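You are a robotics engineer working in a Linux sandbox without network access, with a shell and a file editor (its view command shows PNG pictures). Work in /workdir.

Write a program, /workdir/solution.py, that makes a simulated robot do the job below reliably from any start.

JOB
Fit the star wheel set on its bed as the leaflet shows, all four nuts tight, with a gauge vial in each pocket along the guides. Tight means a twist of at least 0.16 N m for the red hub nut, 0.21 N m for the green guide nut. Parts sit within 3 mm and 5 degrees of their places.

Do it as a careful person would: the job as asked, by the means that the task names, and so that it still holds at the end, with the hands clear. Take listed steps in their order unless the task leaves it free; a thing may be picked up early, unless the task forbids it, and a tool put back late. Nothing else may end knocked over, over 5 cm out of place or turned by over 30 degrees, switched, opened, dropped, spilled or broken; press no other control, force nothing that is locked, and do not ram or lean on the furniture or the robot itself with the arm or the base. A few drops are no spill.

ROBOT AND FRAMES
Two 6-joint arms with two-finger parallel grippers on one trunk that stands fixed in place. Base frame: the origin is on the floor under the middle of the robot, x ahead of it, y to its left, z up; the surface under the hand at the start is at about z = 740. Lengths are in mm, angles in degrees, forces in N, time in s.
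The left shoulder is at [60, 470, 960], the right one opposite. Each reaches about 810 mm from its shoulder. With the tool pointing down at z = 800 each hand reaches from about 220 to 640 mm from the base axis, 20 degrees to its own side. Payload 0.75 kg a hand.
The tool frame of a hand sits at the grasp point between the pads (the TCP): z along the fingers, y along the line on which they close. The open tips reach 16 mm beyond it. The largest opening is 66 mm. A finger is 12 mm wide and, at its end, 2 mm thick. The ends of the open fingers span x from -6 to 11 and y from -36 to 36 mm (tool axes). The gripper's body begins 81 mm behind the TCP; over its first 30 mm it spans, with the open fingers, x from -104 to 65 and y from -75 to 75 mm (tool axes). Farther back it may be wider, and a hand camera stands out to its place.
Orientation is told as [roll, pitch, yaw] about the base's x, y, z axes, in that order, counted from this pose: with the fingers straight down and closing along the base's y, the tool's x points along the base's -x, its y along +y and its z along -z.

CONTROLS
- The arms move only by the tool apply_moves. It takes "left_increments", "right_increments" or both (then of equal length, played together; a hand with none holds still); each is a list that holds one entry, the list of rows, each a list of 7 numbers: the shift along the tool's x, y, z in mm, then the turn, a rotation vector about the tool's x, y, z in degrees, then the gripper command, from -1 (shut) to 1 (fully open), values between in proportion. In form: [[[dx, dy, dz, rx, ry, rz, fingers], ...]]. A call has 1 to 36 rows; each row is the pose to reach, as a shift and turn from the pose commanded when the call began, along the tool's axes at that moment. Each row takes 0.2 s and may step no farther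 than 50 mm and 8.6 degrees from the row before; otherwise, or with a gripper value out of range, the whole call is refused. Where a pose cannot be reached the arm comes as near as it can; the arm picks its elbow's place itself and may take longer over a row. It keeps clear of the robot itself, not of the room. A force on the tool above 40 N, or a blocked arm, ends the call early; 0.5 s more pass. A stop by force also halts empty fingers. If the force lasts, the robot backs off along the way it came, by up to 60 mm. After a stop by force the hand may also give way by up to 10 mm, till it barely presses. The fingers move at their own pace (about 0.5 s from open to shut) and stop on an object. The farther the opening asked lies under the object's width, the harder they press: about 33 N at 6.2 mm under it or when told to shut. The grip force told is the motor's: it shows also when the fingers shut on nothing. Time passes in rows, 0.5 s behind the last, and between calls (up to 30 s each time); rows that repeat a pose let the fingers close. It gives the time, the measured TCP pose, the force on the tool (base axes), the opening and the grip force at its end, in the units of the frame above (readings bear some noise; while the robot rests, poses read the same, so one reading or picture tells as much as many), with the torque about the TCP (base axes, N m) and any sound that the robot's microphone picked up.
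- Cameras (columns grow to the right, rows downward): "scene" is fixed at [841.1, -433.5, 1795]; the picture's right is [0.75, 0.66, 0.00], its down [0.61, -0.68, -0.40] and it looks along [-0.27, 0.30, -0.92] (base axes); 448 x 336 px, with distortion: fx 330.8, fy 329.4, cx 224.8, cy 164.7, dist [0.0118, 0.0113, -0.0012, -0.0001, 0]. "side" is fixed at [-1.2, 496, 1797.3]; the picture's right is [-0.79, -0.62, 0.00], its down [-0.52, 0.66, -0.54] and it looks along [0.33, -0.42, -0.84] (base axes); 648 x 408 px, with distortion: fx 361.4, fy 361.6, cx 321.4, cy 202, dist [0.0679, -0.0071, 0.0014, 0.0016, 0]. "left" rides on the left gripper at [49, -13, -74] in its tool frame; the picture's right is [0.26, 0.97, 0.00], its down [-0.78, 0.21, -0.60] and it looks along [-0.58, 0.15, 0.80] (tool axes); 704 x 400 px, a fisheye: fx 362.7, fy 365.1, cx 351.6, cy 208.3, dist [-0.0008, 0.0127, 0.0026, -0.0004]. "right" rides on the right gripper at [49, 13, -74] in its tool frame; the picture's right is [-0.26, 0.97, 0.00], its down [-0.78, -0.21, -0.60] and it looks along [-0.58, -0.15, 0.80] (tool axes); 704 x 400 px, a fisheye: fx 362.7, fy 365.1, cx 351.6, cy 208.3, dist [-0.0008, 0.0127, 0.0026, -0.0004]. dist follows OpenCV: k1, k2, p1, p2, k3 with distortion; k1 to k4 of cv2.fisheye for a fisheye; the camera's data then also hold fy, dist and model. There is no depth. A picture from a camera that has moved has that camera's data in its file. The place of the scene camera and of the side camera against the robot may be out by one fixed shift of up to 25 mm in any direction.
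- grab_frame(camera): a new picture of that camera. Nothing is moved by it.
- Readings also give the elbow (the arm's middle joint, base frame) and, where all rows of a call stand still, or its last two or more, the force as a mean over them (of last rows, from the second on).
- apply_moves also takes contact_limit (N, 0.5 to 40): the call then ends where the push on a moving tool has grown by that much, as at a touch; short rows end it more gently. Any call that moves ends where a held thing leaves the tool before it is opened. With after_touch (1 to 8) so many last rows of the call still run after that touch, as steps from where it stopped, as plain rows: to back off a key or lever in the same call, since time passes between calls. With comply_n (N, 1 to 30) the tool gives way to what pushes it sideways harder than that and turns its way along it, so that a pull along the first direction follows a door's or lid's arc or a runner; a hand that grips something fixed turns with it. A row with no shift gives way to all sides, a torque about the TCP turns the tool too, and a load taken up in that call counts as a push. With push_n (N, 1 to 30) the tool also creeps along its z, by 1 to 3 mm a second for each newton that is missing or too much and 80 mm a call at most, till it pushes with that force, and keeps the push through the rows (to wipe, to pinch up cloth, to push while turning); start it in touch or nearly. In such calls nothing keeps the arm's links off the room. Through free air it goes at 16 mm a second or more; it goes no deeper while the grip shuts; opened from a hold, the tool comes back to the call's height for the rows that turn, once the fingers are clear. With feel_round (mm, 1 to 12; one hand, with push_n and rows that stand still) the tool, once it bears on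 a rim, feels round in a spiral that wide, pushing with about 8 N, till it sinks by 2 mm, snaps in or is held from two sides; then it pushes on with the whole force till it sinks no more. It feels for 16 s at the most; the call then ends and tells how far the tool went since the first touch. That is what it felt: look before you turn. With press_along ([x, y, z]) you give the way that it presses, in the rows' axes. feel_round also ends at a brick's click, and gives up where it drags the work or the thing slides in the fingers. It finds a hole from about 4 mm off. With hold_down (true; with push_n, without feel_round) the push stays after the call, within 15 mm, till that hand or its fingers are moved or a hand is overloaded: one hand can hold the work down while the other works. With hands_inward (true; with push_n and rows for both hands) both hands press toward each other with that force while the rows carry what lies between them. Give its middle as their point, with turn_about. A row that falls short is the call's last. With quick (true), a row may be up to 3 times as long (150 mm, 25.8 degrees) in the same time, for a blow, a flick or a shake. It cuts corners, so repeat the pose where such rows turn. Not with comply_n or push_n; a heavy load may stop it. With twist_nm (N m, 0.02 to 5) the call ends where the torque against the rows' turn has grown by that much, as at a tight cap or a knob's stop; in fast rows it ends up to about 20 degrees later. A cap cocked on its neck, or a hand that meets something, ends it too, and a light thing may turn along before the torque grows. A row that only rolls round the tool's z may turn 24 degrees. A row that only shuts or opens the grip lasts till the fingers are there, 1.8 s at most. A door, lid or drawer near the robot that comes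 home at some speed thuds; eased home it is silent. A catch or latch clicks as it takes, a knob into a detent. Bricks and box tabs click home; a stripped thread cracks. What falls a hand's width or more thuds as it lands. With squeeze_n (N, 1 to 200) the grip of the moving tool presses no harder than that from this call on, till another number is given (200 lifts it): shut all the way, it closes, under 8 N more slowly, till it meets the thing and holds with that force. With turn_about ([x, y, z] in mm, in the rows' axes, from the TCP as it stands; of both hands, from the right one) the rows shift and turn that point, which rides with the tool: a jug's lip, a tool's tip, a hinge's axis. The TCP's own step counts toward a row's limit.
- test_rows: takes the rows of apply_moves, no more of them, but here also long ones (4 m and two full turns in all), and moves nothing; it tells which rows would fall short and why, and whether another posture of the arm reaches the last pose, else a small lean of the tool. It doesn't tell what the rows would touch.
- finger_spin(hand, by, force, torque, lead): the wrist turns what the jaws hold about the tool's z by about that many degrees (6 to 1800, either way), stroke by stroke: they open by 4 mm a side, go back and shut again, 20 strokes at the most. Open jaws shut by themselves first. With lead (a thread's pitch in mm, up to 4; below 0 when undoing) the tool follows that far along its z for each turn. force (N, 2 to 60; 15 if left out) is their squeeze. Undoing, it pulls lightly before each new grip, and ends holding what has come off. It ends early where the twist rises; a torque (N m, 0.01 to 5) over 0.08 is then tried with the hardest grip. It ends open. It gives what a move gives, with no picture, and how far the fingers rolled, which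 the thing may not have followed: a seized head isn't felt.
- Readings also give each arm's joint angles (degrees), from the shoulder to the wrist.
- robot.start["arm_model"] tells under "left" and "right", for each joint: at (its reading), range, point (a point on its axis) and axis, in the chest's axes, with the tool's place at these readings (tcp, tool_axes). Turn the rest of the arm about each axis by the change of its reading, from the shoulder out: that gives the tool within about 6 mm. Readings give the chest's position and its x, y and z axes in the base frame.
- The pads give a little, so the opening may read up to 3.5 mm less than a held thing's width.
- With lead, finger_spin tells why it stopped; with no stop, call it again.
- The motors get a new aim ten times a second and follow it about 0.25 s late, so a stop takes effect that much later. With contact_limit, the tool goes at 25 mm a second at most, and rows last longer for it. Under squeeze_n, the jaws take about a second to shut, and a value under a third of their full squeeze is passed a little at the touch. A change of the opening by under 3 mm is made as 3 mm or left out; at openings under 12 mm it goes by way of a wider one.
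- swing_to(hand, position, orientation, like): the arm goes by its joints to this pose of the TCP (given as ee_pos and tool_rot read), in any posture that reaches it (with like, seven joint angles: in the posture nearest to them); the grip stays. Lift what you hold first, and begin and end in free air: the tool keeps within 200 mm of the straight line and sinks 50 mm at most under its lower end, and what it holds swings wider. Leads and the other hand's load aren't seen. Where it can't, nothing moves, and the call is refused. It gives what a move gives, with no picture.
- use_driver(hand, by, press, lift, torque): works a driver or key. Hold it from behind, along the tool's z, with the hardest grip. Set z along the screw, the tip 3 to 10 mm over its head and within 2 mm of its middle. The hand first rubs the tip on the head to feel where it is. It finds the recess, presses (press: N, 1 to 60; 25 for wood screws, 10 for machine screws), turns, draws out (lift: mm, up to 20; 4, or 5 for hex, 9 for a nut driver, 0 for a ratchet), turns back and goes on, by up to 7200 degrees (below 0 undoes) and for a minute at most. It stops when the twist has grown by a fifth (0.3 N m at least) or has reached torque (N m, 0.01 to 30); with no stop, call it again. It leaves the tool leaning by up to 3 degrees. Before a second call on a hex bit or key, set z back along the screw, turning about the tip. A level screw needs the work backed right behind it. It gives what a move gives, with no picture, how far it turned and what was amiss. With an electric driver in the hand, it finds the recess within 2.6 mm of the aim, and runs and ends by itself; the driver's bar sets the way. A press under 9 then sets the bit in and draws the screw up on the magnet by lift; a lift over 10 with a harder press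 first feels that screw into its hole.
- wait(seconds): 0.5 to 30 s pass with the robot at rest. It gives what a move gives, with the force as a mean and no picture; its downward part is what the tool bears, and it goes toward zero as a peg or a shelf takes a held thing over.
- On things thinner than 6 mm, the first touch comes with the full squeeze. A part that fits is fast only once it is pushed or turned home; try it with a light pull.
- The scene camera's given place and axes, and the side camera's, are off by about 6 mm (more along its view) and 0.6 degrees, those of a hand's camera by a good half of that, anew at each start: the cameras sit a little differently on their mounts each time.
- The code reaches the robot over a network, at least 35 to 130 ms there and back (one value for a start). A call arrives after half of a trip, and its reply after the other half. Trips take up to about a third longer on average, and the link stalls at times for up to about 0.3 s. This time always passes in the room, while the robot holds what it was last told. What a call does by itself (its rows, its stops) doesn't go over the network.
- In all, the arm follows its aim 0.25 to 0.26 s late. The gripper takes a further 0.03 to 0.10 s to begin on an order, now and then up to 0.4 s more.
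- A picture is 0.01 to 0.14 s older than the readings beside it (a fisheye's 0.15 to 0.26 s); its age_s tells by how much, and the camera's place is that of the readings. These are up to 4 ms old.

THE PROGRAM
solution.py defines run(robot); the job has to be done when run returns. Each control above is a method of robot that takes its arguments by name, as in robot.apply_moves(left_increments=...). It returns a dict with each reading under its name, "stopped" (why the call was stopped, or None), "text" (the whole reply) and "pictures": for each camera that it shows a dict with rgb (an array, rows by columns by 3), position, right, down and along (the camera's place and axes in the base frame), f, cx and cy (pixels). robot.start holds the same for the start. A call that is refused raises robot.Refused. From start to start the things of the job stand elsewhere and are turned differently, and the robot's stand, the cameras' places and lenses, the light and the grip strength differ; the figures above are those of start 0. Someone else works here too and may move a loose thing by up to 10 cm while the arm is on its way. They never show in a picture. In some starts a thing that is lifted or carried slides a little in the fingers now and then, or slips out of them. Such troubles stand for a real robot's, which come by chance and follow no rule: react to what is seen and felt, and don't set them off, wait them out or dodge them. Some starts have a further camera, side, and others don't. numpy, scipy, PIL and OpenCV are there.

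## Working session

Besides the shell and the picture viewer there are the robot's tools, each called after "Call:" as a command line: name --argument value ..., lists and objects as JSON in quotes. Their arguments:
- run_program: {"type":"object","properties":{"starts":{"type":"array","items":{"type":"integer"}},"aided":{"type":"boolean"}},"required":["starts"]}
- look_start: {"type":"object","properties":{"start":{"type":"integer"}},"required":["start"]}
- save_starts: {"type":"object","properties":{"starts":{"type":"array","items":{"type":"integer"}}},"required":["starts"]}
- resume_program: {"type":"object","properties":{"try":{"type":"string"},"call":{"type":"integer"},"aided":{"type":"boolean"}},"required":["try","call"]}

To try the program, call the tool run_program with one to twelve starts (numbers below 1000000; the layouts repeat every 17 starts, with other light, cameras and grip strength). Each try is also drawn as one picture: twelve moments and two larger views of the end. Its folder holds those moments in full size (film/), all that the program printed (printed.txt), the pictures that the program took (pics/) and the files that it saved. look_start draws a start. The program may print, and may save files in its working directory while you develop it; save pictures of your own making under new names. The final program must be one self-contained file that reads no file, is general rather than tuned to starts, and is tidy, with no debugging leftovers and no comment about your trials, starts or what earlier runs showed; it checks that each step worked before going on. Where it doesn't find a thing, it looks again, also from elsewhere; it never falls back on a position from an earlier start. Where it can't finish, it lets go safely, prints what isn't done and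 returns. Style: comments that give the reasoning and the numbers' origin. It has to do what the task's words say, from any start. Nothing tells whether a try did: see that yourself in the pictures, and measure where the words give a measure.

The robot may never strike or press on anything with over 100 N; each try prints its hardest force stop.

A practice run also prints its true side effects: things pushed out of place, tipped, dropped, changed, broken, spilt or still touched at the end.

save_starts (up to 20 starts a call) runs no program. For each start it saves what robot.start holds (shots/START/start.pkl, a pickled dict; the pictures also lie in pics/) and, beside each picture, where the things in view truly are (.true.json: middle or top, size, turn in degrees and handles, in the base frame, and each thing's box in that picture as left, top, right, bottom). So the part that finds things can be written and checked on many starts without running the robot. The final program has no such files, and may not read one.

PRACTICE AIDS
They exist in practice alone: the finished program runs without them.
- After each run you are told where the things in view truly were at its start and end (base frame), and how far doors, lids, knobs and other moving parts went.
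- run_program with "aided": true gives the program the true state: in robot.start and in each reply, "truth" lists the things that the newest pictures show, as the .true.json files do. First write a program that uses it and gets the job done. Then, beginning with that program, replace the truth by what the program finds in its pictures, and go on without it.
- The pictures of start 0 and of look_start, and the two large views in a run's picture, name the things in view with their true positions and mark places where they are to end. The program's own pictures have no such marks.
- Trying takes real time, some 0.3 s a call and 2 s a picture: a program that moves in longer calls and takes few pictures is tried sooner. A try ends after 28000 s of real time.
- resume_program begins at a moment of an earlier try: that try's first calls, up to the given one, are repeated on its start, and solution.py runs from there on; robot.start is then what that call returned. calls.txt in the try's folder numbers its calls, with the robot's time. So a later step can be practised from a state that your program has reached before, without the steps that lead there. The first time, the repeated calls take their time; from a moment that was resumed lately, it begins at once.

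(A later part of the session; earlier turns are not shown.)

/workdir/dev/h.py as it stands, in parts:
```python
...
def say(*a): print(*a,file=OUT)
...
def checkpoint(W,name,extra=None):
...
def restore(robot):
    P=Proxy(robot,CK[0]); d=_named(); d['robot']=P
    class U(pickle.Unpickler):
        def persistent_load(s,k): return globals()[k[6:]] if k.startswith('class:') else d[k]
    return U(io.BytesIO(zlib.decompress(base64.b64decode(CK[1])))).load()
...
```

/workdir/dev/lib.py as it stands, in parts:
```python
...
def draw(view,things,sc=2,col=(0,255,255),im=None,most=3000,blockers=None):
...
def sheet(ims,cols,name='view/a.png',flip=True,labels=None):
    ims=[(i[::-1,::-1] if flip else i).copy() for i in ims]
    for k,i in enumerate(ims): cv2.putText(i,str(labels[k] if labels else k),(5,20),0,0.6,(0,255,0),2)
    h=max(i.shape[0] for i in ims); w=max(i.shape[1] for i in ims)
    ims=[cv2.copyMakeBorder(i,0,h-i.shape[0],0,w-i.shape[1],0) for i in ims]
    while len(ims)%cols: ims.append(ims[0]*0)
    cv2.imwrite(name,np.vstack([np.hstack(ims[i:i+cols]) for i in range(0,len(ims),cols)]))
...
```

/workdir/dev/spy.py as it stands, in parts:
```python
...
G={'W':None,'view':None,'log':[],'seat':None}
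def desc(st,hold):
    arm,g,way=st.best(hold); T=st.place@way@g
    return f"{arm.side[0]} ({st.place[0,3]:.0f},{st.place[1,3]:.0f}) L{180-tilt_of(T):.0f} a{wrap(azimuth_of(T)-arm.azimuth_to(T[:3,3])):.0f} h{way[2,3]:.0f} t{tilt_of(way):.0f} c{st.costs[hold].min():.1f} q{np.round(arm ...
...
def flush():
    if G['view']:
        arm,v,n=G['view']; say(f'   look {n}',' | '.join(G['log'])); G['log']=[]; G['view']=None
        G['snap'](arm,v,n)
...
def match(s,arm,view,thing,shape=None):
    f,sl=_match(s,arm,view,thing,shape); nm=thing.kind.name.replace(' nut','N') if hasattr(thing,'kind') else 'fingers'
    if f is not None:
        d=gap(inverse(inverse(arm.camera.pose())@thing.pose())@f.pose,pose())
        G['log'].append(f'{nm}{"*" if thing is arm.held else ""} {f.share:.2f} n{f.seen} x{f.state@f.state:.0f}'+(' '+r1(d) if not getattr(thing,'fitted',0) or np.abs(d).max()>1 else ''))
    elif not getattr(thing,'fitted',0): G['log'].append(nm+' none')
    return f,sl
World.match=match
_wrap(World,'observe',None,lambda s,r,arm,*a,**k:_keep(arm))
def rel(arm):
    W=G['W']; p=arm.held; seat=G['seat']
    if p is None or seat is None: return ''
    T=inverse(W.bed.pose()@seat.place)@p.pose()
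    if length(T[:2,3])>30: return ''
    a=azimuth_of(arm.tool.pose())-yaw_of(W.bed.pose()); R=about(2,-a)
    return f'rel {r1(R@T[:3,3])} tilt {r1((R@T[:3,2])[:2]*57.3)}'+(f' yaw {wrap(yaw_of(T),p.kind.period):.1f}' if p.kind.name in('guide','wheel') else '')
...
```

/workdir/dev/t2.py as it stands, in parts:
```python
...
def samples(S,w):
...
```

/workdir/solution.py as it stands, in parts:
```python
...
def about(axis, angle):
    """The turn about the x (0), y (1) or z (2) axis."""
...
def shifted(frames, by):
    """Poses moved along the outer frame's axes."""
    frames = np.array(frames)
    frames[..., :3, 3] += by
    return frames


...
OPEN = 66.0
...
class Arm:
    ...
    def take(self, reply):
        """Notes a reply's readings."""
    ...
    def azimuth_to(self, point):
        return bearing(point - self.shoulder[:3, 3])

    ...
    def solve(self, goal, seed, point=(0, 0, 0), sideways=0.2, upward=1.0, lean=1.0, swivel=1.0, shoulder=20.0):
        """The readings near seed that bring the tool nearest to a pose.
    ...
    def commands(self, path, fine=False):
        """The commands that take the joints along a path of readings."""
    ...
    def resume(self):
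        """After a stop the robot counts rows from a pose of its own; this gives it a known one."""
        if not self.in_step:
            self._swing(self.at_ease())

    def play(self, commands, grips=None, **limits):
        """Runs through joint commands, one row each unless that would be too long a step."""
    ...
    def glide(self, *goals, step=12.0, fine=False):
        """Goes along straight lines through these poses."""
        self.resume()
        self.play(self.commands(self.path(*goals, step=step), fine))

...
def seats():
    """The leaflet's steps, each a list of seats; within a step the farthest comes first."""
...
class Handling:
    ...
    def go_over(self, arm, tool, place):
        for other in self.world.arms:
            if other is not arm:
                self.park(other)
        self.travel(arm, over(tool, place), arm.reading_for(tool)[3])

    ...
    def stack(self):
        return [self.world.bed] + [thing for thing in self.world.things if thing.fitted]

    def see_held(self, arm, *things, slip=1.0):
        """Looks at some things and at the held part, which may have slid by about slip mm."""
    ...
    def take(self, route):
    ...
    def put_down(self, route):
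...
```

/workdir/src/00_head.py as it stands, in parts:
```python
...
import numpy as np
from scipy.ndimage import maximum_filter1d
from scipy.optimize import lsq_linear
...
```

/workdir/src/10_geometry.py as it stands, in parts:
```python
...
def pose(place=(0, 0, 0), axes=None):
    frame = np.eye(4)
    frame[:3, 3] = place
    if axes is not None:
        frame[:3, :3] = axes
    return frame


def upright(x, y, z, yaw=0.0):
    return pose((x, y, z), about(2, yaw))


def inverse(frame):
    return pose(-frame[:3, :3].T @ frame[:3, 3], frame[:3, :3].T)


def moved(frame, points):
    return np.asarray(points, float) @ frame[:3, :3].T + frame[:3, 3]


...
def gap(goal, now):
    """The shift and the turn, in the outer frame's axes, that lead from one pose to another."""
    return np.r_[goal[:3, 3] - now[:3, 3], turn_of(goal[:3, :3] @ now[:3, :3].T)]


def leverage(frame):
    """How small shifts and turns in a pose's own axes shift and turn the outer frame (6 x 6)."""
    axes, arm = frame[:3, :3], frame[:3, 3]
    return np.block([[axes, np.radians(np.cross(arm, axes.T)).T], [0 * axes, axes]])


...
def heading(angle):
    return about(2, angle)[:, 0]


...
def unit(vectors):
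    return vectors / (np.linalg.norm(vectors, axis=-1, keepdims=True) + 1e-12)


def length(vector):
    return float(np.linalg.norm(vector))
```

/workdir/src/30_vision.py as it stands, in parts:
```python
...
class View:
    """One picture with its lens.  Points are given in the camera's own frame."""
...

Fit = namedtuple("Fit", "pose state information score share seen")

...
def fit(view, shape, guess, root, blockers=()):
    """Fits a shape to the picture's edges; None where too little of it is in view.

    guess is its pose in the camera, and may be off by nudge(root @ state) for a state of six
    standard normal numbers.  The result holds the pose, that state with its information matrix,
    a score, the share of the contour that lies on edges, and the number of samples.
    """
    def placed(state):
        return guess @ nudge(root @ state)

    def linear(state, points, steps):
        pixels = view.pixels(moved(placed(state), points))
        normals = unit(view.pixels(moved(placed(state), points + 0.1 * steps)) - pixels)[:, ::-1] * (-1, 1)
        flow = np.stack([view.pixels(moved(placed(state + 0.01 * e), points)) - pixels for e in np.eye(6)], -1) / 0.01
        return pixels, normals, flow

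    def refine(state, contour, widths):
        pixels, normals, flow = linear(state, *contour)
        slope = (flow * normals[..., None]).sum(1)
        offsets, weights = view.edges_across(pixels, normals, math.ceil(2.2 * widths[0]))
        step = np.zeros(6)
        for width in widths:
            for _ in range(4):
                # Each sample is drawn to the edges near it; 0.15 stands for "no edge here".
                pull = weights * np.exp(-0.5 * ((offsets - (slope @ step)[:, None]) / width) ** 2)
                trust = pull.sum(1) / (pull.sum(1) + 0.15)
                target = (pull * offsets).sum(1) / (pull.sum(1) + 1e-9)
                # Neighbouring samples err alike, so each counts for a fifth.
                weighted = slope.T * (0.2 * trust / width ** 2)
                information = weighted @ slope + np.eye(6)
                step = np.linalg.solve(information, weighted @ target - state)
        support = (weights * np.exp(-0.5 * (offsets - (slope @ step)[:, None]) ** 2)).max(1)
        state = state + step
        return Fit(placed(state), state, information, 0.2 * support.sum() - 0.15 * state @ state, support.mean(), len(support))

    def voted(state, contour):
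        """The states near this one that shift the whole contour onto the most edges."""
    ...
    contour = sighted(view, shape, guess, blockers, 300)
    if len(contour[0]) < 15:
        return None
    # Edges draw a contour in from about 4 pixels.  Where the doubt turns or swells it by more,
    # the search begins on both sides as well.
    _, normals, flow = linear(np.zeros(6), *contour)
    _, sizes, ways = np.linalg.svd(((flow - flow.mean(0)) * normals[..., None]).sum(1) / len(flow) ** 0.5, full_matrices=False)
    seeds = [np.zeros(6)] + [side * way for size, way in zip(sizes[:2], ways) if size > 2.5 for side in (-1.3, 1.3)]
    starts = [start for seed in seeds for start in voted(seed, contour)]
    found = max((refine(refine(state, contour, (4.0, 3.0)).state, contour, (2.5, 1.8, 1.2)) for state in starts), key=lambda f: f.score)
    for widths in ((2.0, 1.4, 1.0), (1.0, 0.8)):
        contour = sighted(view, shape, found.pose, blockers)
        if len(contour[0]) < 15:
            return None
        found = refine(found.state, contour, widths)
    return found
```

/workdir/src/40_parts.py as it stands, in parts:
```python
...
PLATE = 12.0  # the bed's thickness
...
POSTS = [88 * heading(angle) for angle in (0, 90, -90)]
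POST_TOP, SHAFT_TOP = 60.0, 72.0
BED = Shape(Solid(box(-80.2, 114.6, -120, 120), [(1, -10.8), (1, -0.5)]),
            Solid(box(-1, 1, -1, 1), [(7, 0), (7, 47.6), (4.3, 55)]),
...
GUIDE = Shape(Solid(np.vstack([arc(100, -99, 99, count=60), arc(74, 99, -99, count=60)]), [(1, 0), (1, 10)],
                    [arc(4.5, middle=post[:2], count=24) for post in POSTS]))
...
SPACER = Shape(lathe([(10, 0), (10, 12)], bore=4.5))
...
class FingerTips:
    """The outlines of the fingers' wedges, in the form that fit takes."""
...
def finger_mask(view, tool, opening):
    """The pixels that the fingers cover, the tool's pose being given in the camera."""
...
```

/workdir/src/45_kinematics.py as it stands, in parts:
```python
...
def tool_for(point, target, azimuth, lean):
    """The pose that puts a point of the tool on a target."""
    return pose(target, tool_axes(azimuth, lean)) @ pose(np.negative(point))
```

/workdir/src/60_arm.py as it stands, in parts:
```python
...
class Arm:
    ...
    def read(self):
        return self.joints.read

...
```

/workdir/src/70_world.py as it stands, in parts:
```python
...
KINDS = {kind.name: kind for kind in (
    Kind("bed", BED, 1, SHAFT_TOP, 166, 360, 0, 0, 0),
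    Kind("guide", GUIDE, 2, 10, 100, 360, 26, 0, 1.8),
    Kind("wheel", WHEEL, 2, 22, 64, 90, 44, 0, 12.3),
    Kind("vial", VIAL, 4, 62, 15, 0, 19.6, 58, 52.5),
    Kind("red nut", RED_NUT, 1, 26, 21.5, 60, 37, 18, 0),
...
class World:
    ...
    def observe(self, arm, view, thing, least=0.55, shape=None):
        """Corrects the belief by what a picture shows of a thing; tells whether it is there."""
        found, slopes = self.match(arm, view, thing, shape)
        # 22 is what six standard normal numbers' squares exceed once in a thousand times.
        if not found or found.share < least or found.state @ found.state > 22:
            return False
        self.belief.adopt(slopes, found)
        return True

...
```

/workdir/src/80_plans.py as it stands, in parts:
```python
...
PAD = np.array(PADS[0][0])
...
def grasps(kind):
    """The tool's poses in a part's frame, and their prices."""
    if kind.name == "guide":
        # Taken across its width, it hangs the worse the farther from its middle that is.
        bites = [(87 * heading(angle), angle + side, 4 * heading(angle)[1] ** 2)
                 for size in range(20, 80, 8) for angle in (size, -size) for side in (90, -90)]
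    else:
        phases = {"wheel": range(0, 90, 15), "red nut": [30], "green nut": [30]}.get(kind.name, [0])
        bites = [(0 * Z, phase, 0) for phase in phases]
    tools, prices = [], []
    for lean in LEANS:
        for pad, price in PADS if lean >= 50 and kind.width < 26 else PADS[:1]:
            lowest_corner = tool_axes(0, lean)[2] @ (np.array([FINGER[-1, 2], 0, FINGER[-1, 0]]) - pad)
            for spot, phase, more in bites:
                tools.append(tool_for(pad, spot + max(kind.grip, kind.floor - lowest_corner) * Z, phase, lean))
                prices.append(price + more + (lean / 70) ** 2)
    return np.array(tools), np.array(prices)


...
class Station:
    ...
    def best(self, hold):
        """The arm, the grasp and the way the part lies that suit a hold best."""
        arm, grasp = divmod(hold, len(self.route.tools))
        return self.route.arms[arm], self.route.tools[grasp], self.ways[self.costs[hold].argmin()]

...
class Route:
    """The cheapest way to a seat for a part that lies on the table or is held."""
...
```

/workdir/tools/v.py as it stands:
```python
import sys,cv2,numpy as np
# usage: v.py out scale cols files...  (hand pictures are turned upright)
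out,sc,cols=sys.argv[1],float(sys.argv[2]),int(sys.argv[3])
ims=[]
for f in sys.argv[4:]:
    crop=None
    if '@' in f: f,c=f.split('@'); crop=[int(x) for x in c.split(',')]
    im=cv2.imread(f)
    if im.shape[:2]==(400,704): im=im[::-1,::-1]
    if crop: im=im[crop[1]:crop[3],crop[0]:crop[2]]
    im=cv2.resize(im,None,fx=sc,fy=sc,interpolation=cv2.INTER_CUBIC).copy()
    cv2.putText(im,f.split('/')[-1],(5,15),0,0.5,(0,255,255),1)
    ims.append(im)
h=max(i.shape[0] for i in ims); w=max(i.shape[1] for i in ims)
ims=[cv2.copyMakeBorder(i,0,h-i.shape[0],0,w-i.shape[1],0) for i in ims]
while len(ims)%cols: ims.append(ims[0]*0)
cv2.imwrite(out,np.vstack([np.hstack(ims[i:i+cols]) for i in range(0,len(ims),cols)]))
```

```bash
cd /workdir; python - <<'E'
p='src/40_parts.py'; s=open(p).read(); s=s.replace("[(1, -10.8), (1, -0.5)]","[(1, 0.6 - PLATE), (1, -0.6)]"); open(p,'w').write(s)
p='src/30_vision.py'; s=open(p).read()
s=s.replace('''Fit = namedtuple("Fit", "pose state information score share seen")''','''Fit = namedtuple("Fit", "pose state information score support")''')
s=s.replace('''    a score, the share of the contour that lies on edges, and the number of samples.''','''    a score, and for each sample of the contour how well it lies on an edge (0 to 1).''')
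s=s.replace('''0.2 * support.sum() - 0.15 * state @ state, support.mean(), len(support))''','''0.2 * support.sum() - 0.15 * state @ state, support)

    def best_of(starts, contour):
        return max((refine(refine(state, contour, (4.0, 3.0)).state, contour, (2.5, 1.8, 1.2)) for state in starts), key=lambda f: f.score)''')
a=s.index("    starts = [start for seed"); b=s.index("    for widths in ((2.0")
s=s[:a]+'''    found = best_of([start for seed in seeds for start in voted(seed, contour)], contour)
    # A stretch that has found no edge may lie beside it, if the rest of the contour lets it move:
    # a guide's arcs fit as well when its holes are missed.
    _, normals, flow = linear(found.state, *contour)
    adrift = (flow * normals[..., None]).sum(1)[found.support < 0.3]
    sizes, ways = eigh(adrift.T @ adrift / (len(adrift) + 1), found.information)
    pixels = math.sqrt(max(sizes[-1], 0))
    found = best_of([found.state] + [found.state + ways[:, -1] * by / pixels for by in (-8, -4, 4, 8) if abs(by) < 12 * pixels], contour)
'''+s[b:]
open(p,'w').write(s)
p='src/00_head.py'; s=open(p).read(); s=s.replace("from scipy.ndimage","from scipy.linalg import eigh\nfrom scipy.ndimage"); open(p,'w').write(s)
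p='src/70_world.py'; s=open(p).read(); s=s.replace("found.share < least","found.support.mean() < least"); open(p,'w').write(s)
for p in ('dev/spy.py','dev/x0.py'):
    s=open(p).read(); s=s.replace("f.share","f.support.mean()").replace("f.seen","len(f.support)"); open(p,'w').write(s)
E
cat > dev/m4.py <<'E'
exec(open('dev/lib.py').read())
def load(f):
    d=json.load(open(f[:-4]+'.json')); d['rgb']=cv2.imread(f)[...,::-1].copy(); return View(d)
fs=sorted(glob.glob('runs/027_start3/pics/*_left.png')); print([f[-12:-9] for f in fs])
mount=pose((49,-13,-74),Rotation.from_matrix(np.array([[.26,.97,0],[-.78,.21,-.6],[-.58,.15,.8]]).T).as_matrix())
v=load(fs[0]); r=fit(v,FingerTips(65.9),inverse(mount),np.diag([4,4,5,.35,.35,.35])); T=r.pose
tools,_=grasps(KINDS['guide']); ims=[]
for f in (fs[7],fs[9]):
    v=load(f); v.blind=finger_mask(v,T,25.6)
    g=T@inverse(tool_for(PAD,87*heading(52)+4.5*Z,52-90,26))
    pv=upright(*(87*heading(52)),52-90)
    for yaw in (-2,-1,0,1,2):
        t=time.time(); r=fit(v,GUIDE,g@upright(0,0,0,yaw),leverage(pv)*np.array([1.5,.5,1.5,.5,3,.8])); print(f[-12:],yaw,r.support.mean(),r.score,gap(inverse(g)@r.pose,pose()),time.time()-t)
    ims.append(draw(v,[(GUIDE,r.pose)],1.25,most=300))
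sheet(ims,2)
E
python dev/m4.py
```

```text
['000', '006', '010', '013', '017', '090', '094', '101', '105', '108', '117', '129', '135', '141', '148', '159', '166', '173', '179']
101_left.png -2 0.8083039123551717 60.3655870353493 [ 1.06 -0.31 -3.06 -0.19  0.84 -1.63] 0.22638893127441406
101_left.png -1 0.8069596150820951 59.65984439486815 [ 1.05 -0.3  -3.05 -0.18  0.85 -1.62] 0.1445331573486328
101_left.png 0 0.8257688760027746 59.998719917995615 [-0.    0.02 -2.88 -0.13  0.56 -0.62] 0.16446709632873535
101_left.png 1 0.8276542657348794 58.34108177676213 [-0.47  0.18 -2.79 -0.09  0.45 -0.17] 0.1887819766998291
101_left.png 2 0.8308035193386917 56.684065023517476 [-0.69  0.25 -2.75 -0.07  0.39  0.07] 0.14597010612487793
108_left.png -2 0.7879448728078273 58.874318484811994 [ 0.94 -0.22 -3.06 -0.1   1.04 -1.62] 0.229722261428833
108_left.png -1 0.7886004561773978 58.38027209004413 [ 0.92 -0.21 -3.04 -0.09  1.05 -1.61] 0.14390850067138672
108_left.png 0 0.8214789668766262 59.079625977838106 [-0.66  0.27 -2.8  -0.    0.6  -0.09] 0.16671514511108398
108_left.png 1 0.8271910618009951 58.892018135976336 [-0.69  0.29 -2.77  0.01  0.62 -0.06] 0.16033077239990234
108_left.png 2 0.8274906337329876 56.74689389980538 [-0.79  0.31 -2.74  0.02  0.61  0.06] 0.14088916778564453
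```

View /workdir/view/a.png

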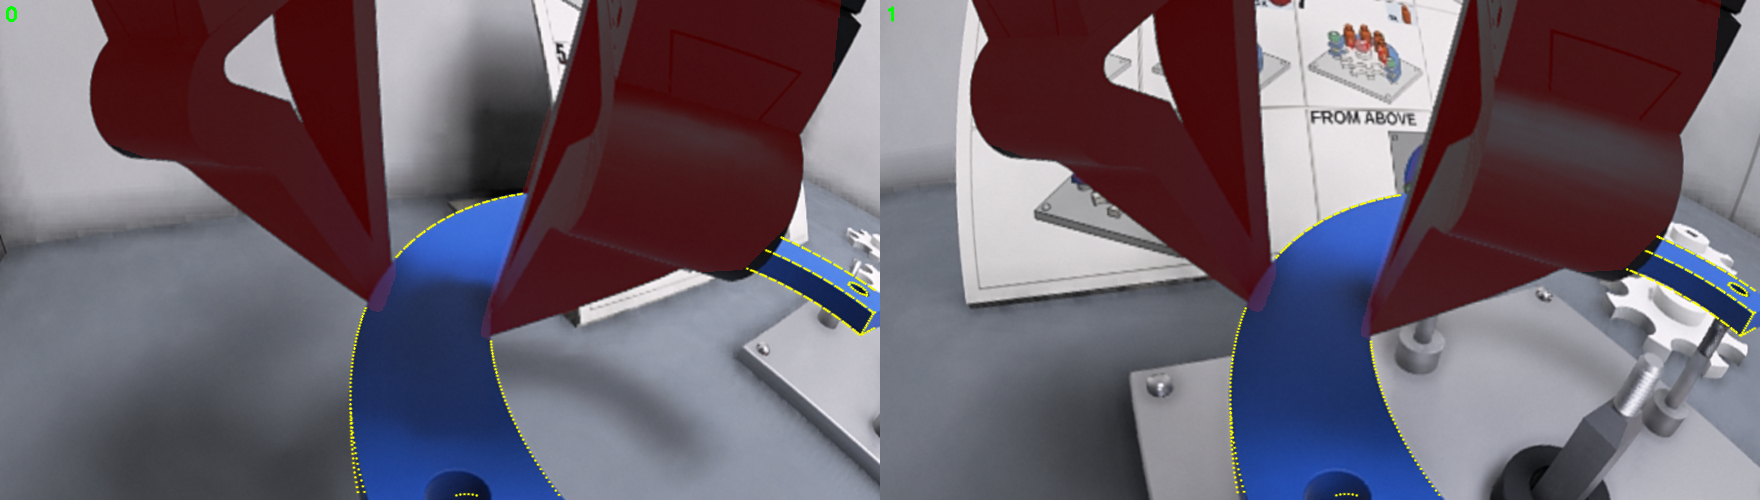

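```bash
cd /workdir; python - <<'E'
p='src/30_vision.py'; s=open(p).read()
a=s.index("    sizes, ways = eigh("); b=s.index("    for widths in ((2.0")
s=s[:a]+'''    way = eigh(adrift.T @ adrift, found.information)[1][:, -1]
    pixels = np.abs(adrift @ way).max(initial=0)
    found = best_of([found.state] + [found.state + way * by / pixels for by in (-18, -9, 9, 18) if abs(by) < 10 * pixels], contour)
'''+s[b:]
open(p,'w').write(s)
p='src/80_plans.py'; s=open(p).read()
s=s.replace('''        bites = [(87 * heading(angle), angle + side, 4 * heading(angle)[1] ** 2)
                 for size in range(20, 80, 8) for angle in (size, -size) for side in (90, -90)]''','''        bites = [(87 * heading(angle), angle + 90 * side, 3 * heading(angle)[1] ** 2, math.radians(side * angle % 90) * 87)
                 for size in range(20, 80, 8) for angle in (size, -size) for side in (1, -1)]''')
s=s.replace("bites = [(0 * Z, phase, 0) for phase in phases]","bites = [(0 * Z, phase, 0, 0) for phase in phases]")
s=s.replace("for spot, phase, more in bites:","for spot, phase, more, behind in bites:")
s=s.replace("                prices.append(price + more + (lean / 70) ** 2)","""                # The nearest hole behind the fingers tells how a guide lies; the camera sees 36 mm back.
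                prices.append(price + more + (lean / 70) ** 2 + 2 * (behind * heading(lean)[0] > 36))""")
open(p,'w').write(s)
p='dev/spy.py'; s=open(p).read()
s=s.replace("    if f is not None:\n","""    if f is not None:
        if shape is None and G.get('fits') is not None:
            back=inverse(arm.camera.pose())
            if G.get('lastview') is not view: G['lastview']=view; pickle.dump(('view',s.robot.n,cv2.imencode('.png',view.rgb)[1],np.packbits(view.blind),view.focal,view.centre,view.dist),G['fits'])
            pickle.dump(('fit',thing.kind.name,thing is arm.held,f.pose,f.support.mean(),[(o.kind.name,back@o.pose()) for o in s.things if o is not thing]),G['fits']); G['fits'].flush()
""")
open(p,'w').write(s)
E
python dev/m4.py | tail -10
cat > dev/z1.py <<'E'

def trial(W,H,route,seat,plan):
    arm,grasp,way=route.goal.best(route.hold); bed,part,release=W.bed,arm.held,way[2,3]; G['seat']=seat
    say('THREAD',desc(route.goal,route.hold))
    def goal(h,out=0,aside=0):
        T=bed.pose()@seat.place@shifted(way,(h-release)*Z)@inverse(part.local)
        return shifted(T,about(2,arm.azimuth_to(T[:3,3]))@(out,aside,0))
    def hn(): return (inverse(bed.pose()@seat.place)@part.pose())[2,3]
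    H.go_over(arm,goal(release),bed.pose()@seat.place@way); H.see_held(arm,*H.stack())
    m=seat.entry
    for mode,a,b in plan:
        say('--- trial',mode,a,b,'t',W.robot.t)
        arm.glide(goal(m+10,-3)); H.see_held(arm,*H.stack(),slip=0.3)
        if mode=='weave':
            arm.glide(goal(m+2,-3),goal(m-a,-3),step=2,fine=True)
            N=36; ks=np.arange(1,N+1)
            for c in range(0,N,6):
                if hn()<m-3.5: break
                path=[arm.read]
                for k in ks[c:c+6]: path.append(arm.solve(goal(m-a,-3+6*k/N,b*math.sin(k*math.pi/3)),path[-1]))
                for k in range(1,len(path)): path[k][1]=max(path[k][1],path[k-1][1])
                arm.play(arm.commands(path[1:],fine=True))
        else:
            arm.glide(goal(m+3,-1),fine=True); arm.resume()
            d=arm.tool.pose()[:3,:3].T@-Z; g=float(2*arm.grip/OPEN-1)
            try:
                r=W.robot.apply_moves(**{arm.side+'_increments':[[[0,0,0,0,0,0,g]]*3]},push_n=a,feel_round=b,press_along=d.tolist())
                arm.take(r); arm.in_step=False; say('   feel:',r['text'][:600].replace('\n',' | ')); say('    ',rel(arm))
            except W.robot.Refused as e: say('refused',e)
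        say('   result',hn()<m-3.5,'t',W.robot.t); H.see_held(arm,*H.stack(),slip=0.5); flush(); say('    ',rel(arm))
        arm.glide(goal(m+10),step=3)
@guarded
def run(robot):
    W,_=restore(robot); G['W']=W; H=Handling(W); G['fits']=open('fits.pkl','wb')
    for t in W.things: t.kind=KINDS[t.kind.name]
    seat=seats()[K]
    for k in range(3):
        route=min((Route(W,p,seat) for p in W.things if p.kind is seat.kind and not p.fitted),key=lambda r:r.cost); part=route.part
        H.take(route); route=Route(W,part,seat)
        if route.target is route.goal: break
        H.put_down(route)
    checkpoint(W,'held')
    trial(W,H,route,seat,PLAN)
E
cat > dev/p.py <<'E'
K=3; PLAN=[('weave',4,2),('weave',4,2),('weave',6,2),('weave',3,2),('feel',6,3),('feel',6,3)]
E
python tools/build.py dev/h.py runs/027_start0/ck_s3_163.txt dev/x0.py dev/spy.py dev/y1.py dev/p.py dev/z1.py; python -c "import ast;ast.parse(open('solution.py').read())"
```

```text
101_left.png -2 0.8083039123551717 60.3655870353493 [ 1.06 -0.31 -3.06 -0.19  0.84 -1.63] 0.23932576179504395
101_left.png -1 0.8069596150820951 59.65984439486815 [ 1.05 -0.3  -3.05 -0.18  0.85 -1.62] 0.15199947357177734
101_left.png 0 0.8257688760027746 59.998719917995615 [-0.    0.02 -2.88 -0.13  0.56 -0.62] 0.17416810989379883
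101_left.png 1 0.8276805990994003 58.84013216376792 [-0.46  0.17 -2.8  -0.09  0.44 -0.17] 0.1877002716064453
101_left.png 2 0.8308035193386917 56.684065023517476 [-0.69  0.25 -2.75 -0.07  0.39  0.07] 0.15451908111572266
108_left.png -2 0.7879448728078273 58.874318484811994 [ 0.94 -0.22 -3.06 -0.1   1.04 -1.62] 0.23972177505493164
108_left.png -1 0.7886004561773978 58.38027209004413 [ 0.92 -0.21 -3.04 -0.09  1.05 -1.61] 0.15189266204833984
108_left.png 0 0.8214789668766262 59.079625977838106 [-0.66  0.27 -2.8  -0.    0.6  -0.09] 0.1892867088317871
108_left.png 1 0.8271182604279343 58.88739011018894 [-0.69  0.29 -2.77  0.01  0.62 -0.06] 0.166853666305542
108_left.png 2 0.8274906337329876 56.74689389980538 [-0.79  0.31 -2.74  0.02  0.61  0.06] 0.1588125228881836
```

Call:
resume_program --try "027_start0" --call 163 --aided true

```text
start 0: the program ran to its end; ended at 374 s after 118 calls; force stops 0; side effects: sw spacer2 is still touched; picture: runs/028_start0/film.png
truly, at the start (base frame, mm): shaft collar middle [287.0, -154.0, 746.0], turned 94.0 degrees; star wheel middle [683.0, -195.0, 751.0], turned -70.0 degrees; curved guide middle [414.0, 450.0, 745.0], turned -73.0 degrees; star wheel middle [649.0, -406.0, 751.0], turned 135.0 degrees; curved guide middle [684.0, 322.0, 745.0], turned -122.0 degrees; post spacer middle [333.0, -308.0, 746.0], turned -112.0 degrees; post spacer middle [429.0, -203.0, 746.0], turned -170.0 degrees; post spacer middle [556.0, -228.0, 746.0], turned -33.0 degrees; gauge vial middle [427.0, 144.0, 771.0], turned 156.0 degrees; gauge vial middle [460.0, 27.0, 771.0], turned 142.0 degrees; gauge vial middle [404.0, -92.0, 771.0], turned -32.0 degrees; gauge vial middle [460.0, -133.0, 771.0], turned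 108.0 degrees; red hub nut middle [516.0, -287.0, 753.0], turned -178.0 degrees; green guide nut middle [465.0, 196.0, 753.0], turned -85.0 degrees; green guide nut middle [503.0, 301.0, 753.0], turned 154.0 degrees; green guide nut middle [407.0, 260.0, 753.0], turned 110.0 degrees
truly, at the end (base frame, mm): shaft collar middle [614.0, 29.0, 758.0], turned 126.0 degrees; star wheel middle [614.0, 30.0, 775.0], turned -90.0 degrees; curved guide middle [414.0, 450.0, 745.0], turned -73.0 degrees; star wheel middle [649.0, -406.0, 751.0], turned 135.0 degrees; curved guide middle [657.0, 29.0, 769.0], turned -90.0 degrees; post spacer middle [333.0, -308.0, 746.0], turned -112.0 degrees; post spacer middle [429.0, -203.0, 746.0], turned -170.0 degrees; post spacer middle [701.0, 31.0, 844.0], turned 24.0 degrees; gauge vial middle [427.0, 144.0, 771.0], turned 156.0 degrees; gauge vial middle [460.0, 27.0, 771.0], turned 142.0 degrees; gauge vial middle [404.0, -92.0, 771.0], turned -32.0 degrees; gauge vial middle [460.0, -133.0, 771.0], turned 108.0 degrees; red hub nut middle [516.0, -287.0, 753.0], turned -178.0 degrees; green guide nut middle [465.0, 196.0, 753.0], turned -85.0 degrees; green guide nut middle [503.0, 301.0, 753.0], turned 154.0 degrees; green guide nut middle [407.0, 260.0, 753.0], turned 110.0 degrees
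```

```bash
cd /workdir; cut -c1-420 runs/028_start0/out.txt | sed -n '/THREAD/,$p'
```

```text
THREAD l (703,30) L61 a-5 h19 t0 c5.0 q[70, 39, -36, 11]
     n209 rel [-0.9 0.4 68.5] tilt [0.2 -0.0] lag -0.47 q1 64.0 f [-6.9 3.2 1.7] w 18.7
--- trial weave 4 2 t 259.1
   look 211 bed 0.61 n37 x2 [-0.7 -0.2 -0.6 0.0 0.1 -0.0] | spacer* 0.71 n78 x0 [0.3 -0.2 0.1 0.1 0.1 0.0]
     n212 rel [-4.2 0.3 46.1] tilt [0.5 -0.2] lag -0.43 q1 65.2 f [0.7 -0.5 1.8] w 18.7
   look 214 bed 0.66 n144 x4 [-0.5 -0.7 0.3 0.0 0.0 -0.1] | guide 0.97 n52 x0 | spacer* 0.72 n79 x0 [0.1 -0.0 -0.0 -0.0 -0.0 0.0]
     n215 rel [-2.0 -0.6 37.0] tilt [-0.4 -0.1] lag -0.30 q1 66.7 f [-0.7 0.8 3.2] w 18.7
     n216 rel [-1.3 -0.5 36.5] tilt [-0.4 -0.0] lag -0.11 q1 67.0 f [-6.2 1.8 6.1] w 18.7
     n217 rel [-0.3 -0.3 36.5] tilt [-0.2 0.1] lag 0.03 q1 67.4 f [-8.5 2.5 6.4] w 18.7
     n218 rel [0.7 0.0 36.2] tilt [-0.0 -0.0] lag 0.06 q1 67.9 f [-7.9 1.9 7.8] w 18.7
     n219 rel [2.3 0.6 35.0] tilt [-0.4 -0.4] lag -0.15 q1 68.5 f [-2.2 -1.3 5.1] w 18.7
     n220 rel [2.5 0.5 34.9] tilt [-0.1 0.0] lag -0.23 q1 68.8 f [-5.0 0.5 6.2] w 18.7
     n221 rel [2.7 0.0 32.9] tilt [0.3 -0.2] lag -0.29 q1 69.1 f [-2.1 -0.1 4.3] w 18.7
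   result True t 274.5
   look 223 bed 0.76 n138 x0 [-0.3 -0.1 -0.0 -0.0 0.0 0.0] | guide 0.93 n204 x3 | spacer* 0.74 n76 x0 [0.2 -0.2 0.0 0.1 0.0 0.0]
     rel [3.3 0.3 32.7] tilt [0.2 -0.2]
     n224 rel [-1.6 0.5 40.2] tilt [0.6 -0.3] lag -3.39 q1 66.6 f [8.3 -2.3 -4.0] w 18.6
--- trial weave 4 2 t 277.7
     n225 rel [-4.5 0.0 40.6] tilt [0.8 -0.2] lag -3.42 q1 65.6 f [7.1 -2.8 -4.4] w 18.6
   look 227 bed 0.57 n191 x1 [0.1 -0.3 0.2 -0.1 -0.1 0.0] | guide 0.97 n137 x0 | spacer* 0.54 n119 x1 [-0.1 0.1 -0.2 -0.2 -0.1 -0.0] | spacer* 0.70 n124 x3 [0.8 -1.3 0.7 -10.6 -6.9 0.0]
     n228 rel [0.8 -0.4 49.3] tilt [-6.2 -0.8] lag 0.44 q1 69.4 f [-2.6 1.5 3.2] w 18.6
     n229 rel [1.6 0.5 48.1] tilt [-6.8 -0.8] lag 0.56 q1 69.4 f [-12.7 6.8 3.9] w 18.6
     n230 rel [2.7 0.6 46.0] tilt [-7.4 -0.9] lag 0.36 q1 69.6 f [-0.9 0.9 1.8] w 18.6
     n231 rel [3.2 0.4 45.8] tilt [-7.8 -0.9] lag 0.45 q1 69.5 f [-11.7 5.7 3.2] w 18.6
     n232 rel [3.4 1.2 41.5] tilt [-8.3 -1.3] lag 0.27 q1 69.7 f [0.9 0.9 1.8] w 18.6
     n233 rel [5.7 0.6 46.3] tilt [-9.1 -1.3] lag 0.28 q1 69.7 f [-0.5 0.1 2.1] w 18.6
     n234 rel [6.7 1.3 46.1] tilt [-9.8 -1.3] lag 0.28 q1 69.7 f [-0.5 0.3 2.5] w 18.6
   result False t 293.0
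   look 236 bed 0.66 n117 x1 [-0.5 -0.4 -0.4 -0.0 0.0 -0.0] | spacer* 0.72 n124 x0 [-0.1 0.0 -0.0 0.1 0.3 -0.0]
     rel [6.6 1.8 46.3] tilt [-9.6 -1.1]
     n237 rel [4.1 0.8 65.3] tilt [-6.7 -0.8] lag 0.87 q1 69.1 f [-7.0 2.7 2.6] w 18.6
--- trial weave 6 2 t 295.6
     n238 rel [-1.3 -0.5 59.2] tilt [-4.5 -0.7] lag 0.98 q1 69.0 f [-12.6 5.8 2.8] w 18.6
   look 240 bed 0.51 n67 x1 [-0.3 -0.3 0.1 -0.0 0.0 -0.0] | spacer* 0.68 n125 x0 [-0.0 -0.0 0.0 -0.0 0.2 -0.0]
     n241 rel [0.3 0.9 46.6] tilt [-5.9 -1.0] lag 0.53 q1 69.4 f [-1.2 1.4 2.4] w 18.6
     n242 rel [0.7 -1.1 40.9] tilt [-6.5 -0.6] lag 0.38 q1 69.6 f [0.8 -0.6 2.1] w 18.6
     n243 rel [1.3 0.6 42.4] tilt [-6.8 -0.8] lag 0.44 q1 69.5 f [-9.4 5.4 3.6] w 18.6
     n244 rel [3.1 -0.3 42.5] tilt [-7.7 -0.8] lag 0.30 q1 69.7 f [-1.4 1.1 1.3] w 18.6
     n245 rel [3.4 0.2 40.8] tilt [-8.2 -1.2] lag 0.32 q1 69.6 f [-1.3 1.5 1.7] w 18.6
     n246 rel [4.5 0.4 40.8] tilt [-8.8 -1.0] lag 0.22 q1 69.7 f [-4.8 2.8 3.3] w 18.6
     n247 rel [6.6 1.3 43.6] tilt [-9.8 -1.6] lag 0.19 q1 69.8 f [-1.4 0.8 1.2] w 18.6
   result False t 313.3
   look 249 bed 0.67 n131 x1 [-0.4 -0.1 -0.0 0.0 0.1 -0.1] | spacer* 0.69 n124 x0 [-0.0 -0.0 -0.0 -0.0 -0.1 -0.0]
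     rel [6.6 1.8 43.4] tilt [-9.8 -1.6]
     n250 rel [3.6 0.9 63.7] tilt [-6.5 -0.8] lag 0.89 q1 69.1 f [-11.7 5.5 2.8] w 18.6
--- trial weave 3 2 t 316.0
     n251 rel [-0.3 1.0 63.6] tilt [-4.7 -0.7] lag 0.93 q1 69.0 f [-2.8 0.2 1.6] w 18.6
   look 253 bed 0.44 n62 x1 [-0.5 -0.4 0.0 -0.0 0.0 -0.0] | spacer* 0.70 n125 x0 [0.0 -0.0 -0.0 0.1 0.2 -0.0]
     n254 rel [-0.5 0.8 48.2] tilt [-5.3 -0.7] lag 0.63 q1 69.3 f [-9.6 4.7 3.6] w 18.6
     n255 rel [1.1 -0.9 46.6] tilt [-6.1 -0.7] lag 0.48 q1 69.5 f [-0.7 0.3 2.0] w 18.6
     n256 rel [2.3 1.0 48.6] tilt [-6.7 -1.1] lag 0.48 q1 69.5 f [-0.6 1.2 3.7] w 18.6
     n257 rel [3.3 0.2 48.9] tilt [-7.2 -0.9] lag 0.49 q1 69.5 f [-8.4 4.7 3.2] w 18.6
     n258 rel [5.0 0.5 47.8] tilt [-8.2 -1.2] lag 0.33 q1 69.6 f [-2.3 0.5 2.3] w 18.6
     n259 rel [5.1 0.4 47.0] tilt [-8.4 -1.1] lag 0.41 q1 69.5 f [-12.7 6.5 2.8] w 18.6
     n260 rel [5.9 2.0 45.3] tilt [-9.1 -1.3] lag 0.35 q1 69.6 f [-11.2 4.9 1.9] w 18.6
   result False t 332.7
   look 262 bed 0.66 n118 x0 [-0.1 -0.2 -0.2 -0.0 0.0 -0.0] | spacer* 0.69 n125 x0 [0.0 -0.0 -0.0 -0.1 -0.1 -0.0]
     rel [6.1 2.5 46.0] tilt [-9.3 -1.3]
     n263 rel [3.8 1.7 65.8] tilt [-6.6 -0.9] lag 0.93 q1 69.0 f [-9.6 6.0 2.2] w 18.6
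--- trial feel 6 3 t 335.4
     n264 rel [0.1 0.8 63.0] tilt [-4.8 -0.8] lag 0.90 q1 69.1 f [-2.2 0.7 3.3] w 18.6
   look 266 bed 0.47 n64 x2 [-0.6 -0.6 0.2 -0.1 0.1 -0.0] | spacer* 0.70 n125 x0 [0.0 -0.1 -0.1 0.2 0.2 -0.0]
     n267 rel [2.8 -0.9 57.0] tilt [-6.1 -0.4] lag 0.67 q1 69.3 f [-1.5 0.4 3.1] w 18.6
   feel: t: 351.3 | left_ee_pos: [695.9, 52.8, 840.5] | left_tool_rot: [-9.6, -55.5, -28.0] | left_wrist_force: [-7.5, 4.1, 2.4] | left_mean force: [-5.49, 3.05, 2.48] | left_torque: [-0.05, -0.04, 0.03] | left_width: 18.6 | left_gripper_force: 33.4 | left_joint angles: [31.5, 69.5, 0.0, 31.5, 16.5, 24.2, -13.2] | left_elbow: [316.9, 311.9, 1009.2] | left hand out of reach, approached as far as the arm can: row 3 (ro
     rel [-0.1 -1.7 42.1] tilt [-5.7 -0.6]
   result False t 351.3
   look 270 bed 0.63 n213 x1 [-0.3 -0.0 0.2 0.1 0.1 -0.1] | guide 0.95 n139 x0 | spacer* 0.70 n125 x0 [0.1 -0.1 -0.1 0.1 0.0 -0.0]
     rel [0.1 -1.4 42.1] tilt [-5.8 -0.6]
     n272 rel [3.8 0.0 68.1] tilt [-6.0 -0.7] lag 1.05 q1 68.9 f [-10.9 6.1 2.7] w 18.6
--- trial feel 6 3 t 354.9
     n273 rel [0.3 -0.1 66.7] tilt [-4.4 -0.6] lag 1.05 q1 68.9 f [-9.1 4.9 3.3] w 18.6
   look 275 bed 0.49 n53 x1 [-0.3 -0.4 0.1 -0.0 0.0 -0.0] | spacer* 0.71 n125 x0 [0.0 0.0 0.1 -0.3 -0.1 -0.0]
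     n276 rel [3.2 1.2 59.8] tilt [-6.4 -0.8] lag 0.73 q1 69.2 f [-1.8 1.7 3.4] w 18.6
   feel: t: 371.0 | left_ee_pos: [696.7, 51.5, 846.8] | left_tool_rot: [-9.4, -55.6, -28.0] | left_wrist_force: [-6.2, 3.2, 2.3] | left_mean force: [-5.47, 3.02, 3.01] | left_torque: [0.05, 0.04, -0.03] | left_width: 18.6 | left_gripper_force: 33.6 | left_joint angles: [31.6, 69.4, 0.0, 30.6, 15.2, 25.0, -11.8] | left_elbow: [317.1, 311.9, 1009.9] | left hand out of reach, approached as far as the arm can: row 3 (row
     rel [1.5 -1.7 48.4] tilt [-6.2 -0.7]
   result False t 371.0
   look 279 bed 0.66 n159 x1 [-0.3 -0.3 -0.2 0.0 0.1 -0.0] | guide 0.98 n42 x0 | spacer* 0.61 n125 x0 [-0.0 0.1 -0.0 0.1 0.1 -0.0]
     rel [1.5 -1.5 48.8] tilt [-6.1 -0.7]
     n281 rel [3.2 1.1 62.8] tilt [-6.3 -0.6] lag 0.94 q1 69.0 f [-12.5 6.8 2.2] w 18.6
```

```bash
cd /workdir; c=330,230,600,500; python tools/v.py view/a.png 1.6 4 runs/028_start0/s0214.jpg@$c runs/028_start0/s0223.jpg@$c runs/028_start0/s0227.jpg@$c runs/028_start0/s0236.jpg@$c
```

```text
(no output)
```

View /workdir/view/a.png

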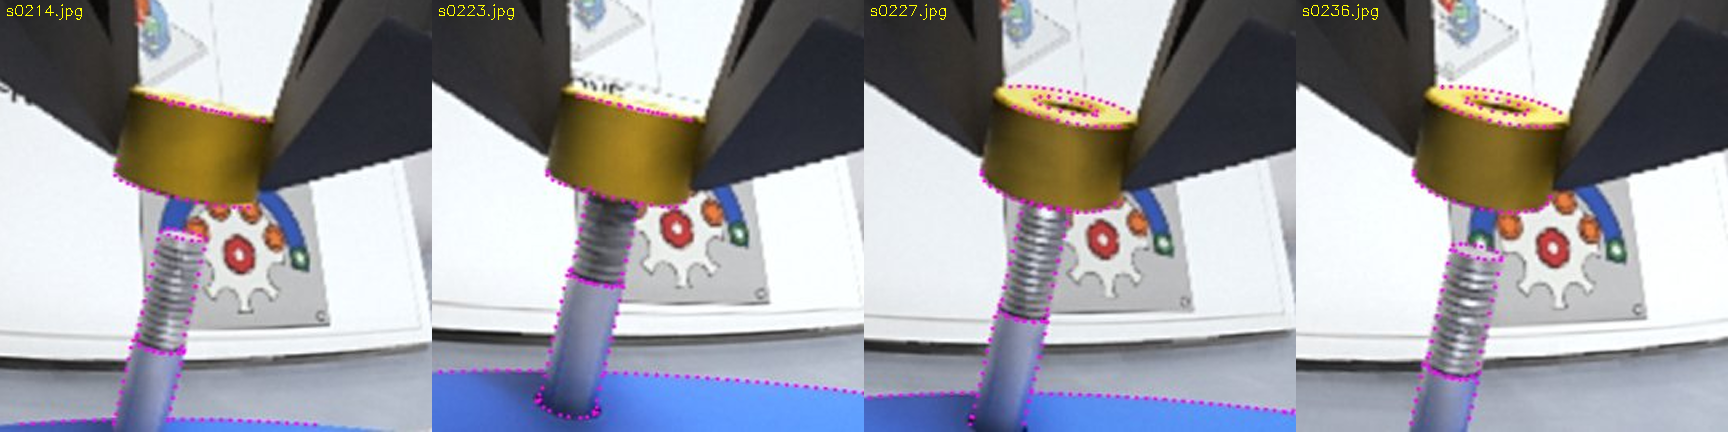

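```bash
cd /workdir; cat >> dev/lib.py <<'E'
def fits(path):
    f=open(path,'rb'); out=[]
    while True:
        try: e=pickle.load(f)
        except EOFError: return out
        if e[0]=='view':
            n=e[1]; v=View(dict(rgb=cv2.imdecode(e[2],1),f=e[4][0],fy=e[4][1],cx=e[5][0],cy=e[5][1],dist=e[6],model='fisheye',position=(0,0,0),right=X,down=Y,along=Z)); v.blind=np.unpackbits(e[3]).reshape(400,704)>0
        else: out.append(dict(n=n,view=v,kind=e[1],held=e[2],pose=e[3],share=e[4],others=e[5]))
def unwrap(v,p,c=0*Z,W=14,z0=-4,z1=16,S=14):
    eye=inverse(p)[:3,3]; lat=unit(np.cross(Z,eye-c)); u,z=np.meshgrid(np.arange(-W,W,1/S),np.arange(z1,z0,-1/S))
    return cv2.remap(v.rgb[...,::-1].copy(),v.pixels(moved(p,c+u[...,None]*lat+z[...,None]*Z)).astype(np.float32),None,cv2.INTER_CUBIC)
E
cat > dev/m5.py <<'E'
exec(open('dev/lib.py').read())
F=fits('runs/028_start0/fits.pkl'); ims=[]; L=[]
for e in F:
    if e['kind']=='spacer' and e['n']<224:
        v=e['view']; b=v.blind.copy(); v.blind=b*False
        r=fit(v,SPACER,e['pose'],np.diag([3,3,1,1,1,.01])); v.blind=b
        d=length(e['pose'][:3,3]); print(e['n'],e['held'],'dist %.1f'%d,'free fit %.1f'%length(r.pose[:3,3]),r.support.mean())
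        im=unwrap(v,e['pose'])
        for x in (-10,10): im[::5,int((x*1.005+14)*14)]=(255,0,255)
        ims.append(im); L.append(e['n'])
    if e['kind']=='bed' and e['n'] in(214,223):
        v=e['view']; print(e['n'],'stud dist',length(moved(e['pose'],POSTS[0]+55*Z)))
        im=unwrap(v,e['pose'],POSTS[0],14,24,62)
        for x in (-4,4): im[::5,int((x+14)*14)]=(255,0,255)
        for x in (-3.5,3.5): im[::5,int((x+14)*14)]=(0,255,0)
        ims.append(im); L.append(e['n'])
sheet(ims,5,flip=False,labels=L)
E
python dev/m5.py
```

```text
168 False dist 181.3 free fit 181.5 0.8736297127791205
171 False dist 133.1 free fit 133.2 0.8235190955975087
179 True dist 109.3 free fit 109.7 0.6720979858900175
182 True dist 109.5 free fit 109.5 0.6948126541966542
188 False dist 179.6 free fit 179.5 0.8557283505302458
195 False dist 171.6 free fit 173.2 0.8566905281836956
198 False dist 121.9 free fit 122.5 0.8085046933186826
207 True dist 104.0 free fit 103.8 0.7468364528698231
211 True dist 104.4 free fit 103.8 0.6800607664038372
214 stud dist 110.7466878408131
214 True dist 104.4 free fit 103.9 0.6242617560989959
223 stud dist 101.51846267630575
223 True dist 104.7 free fit 105.1 0.6764747634187083
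```

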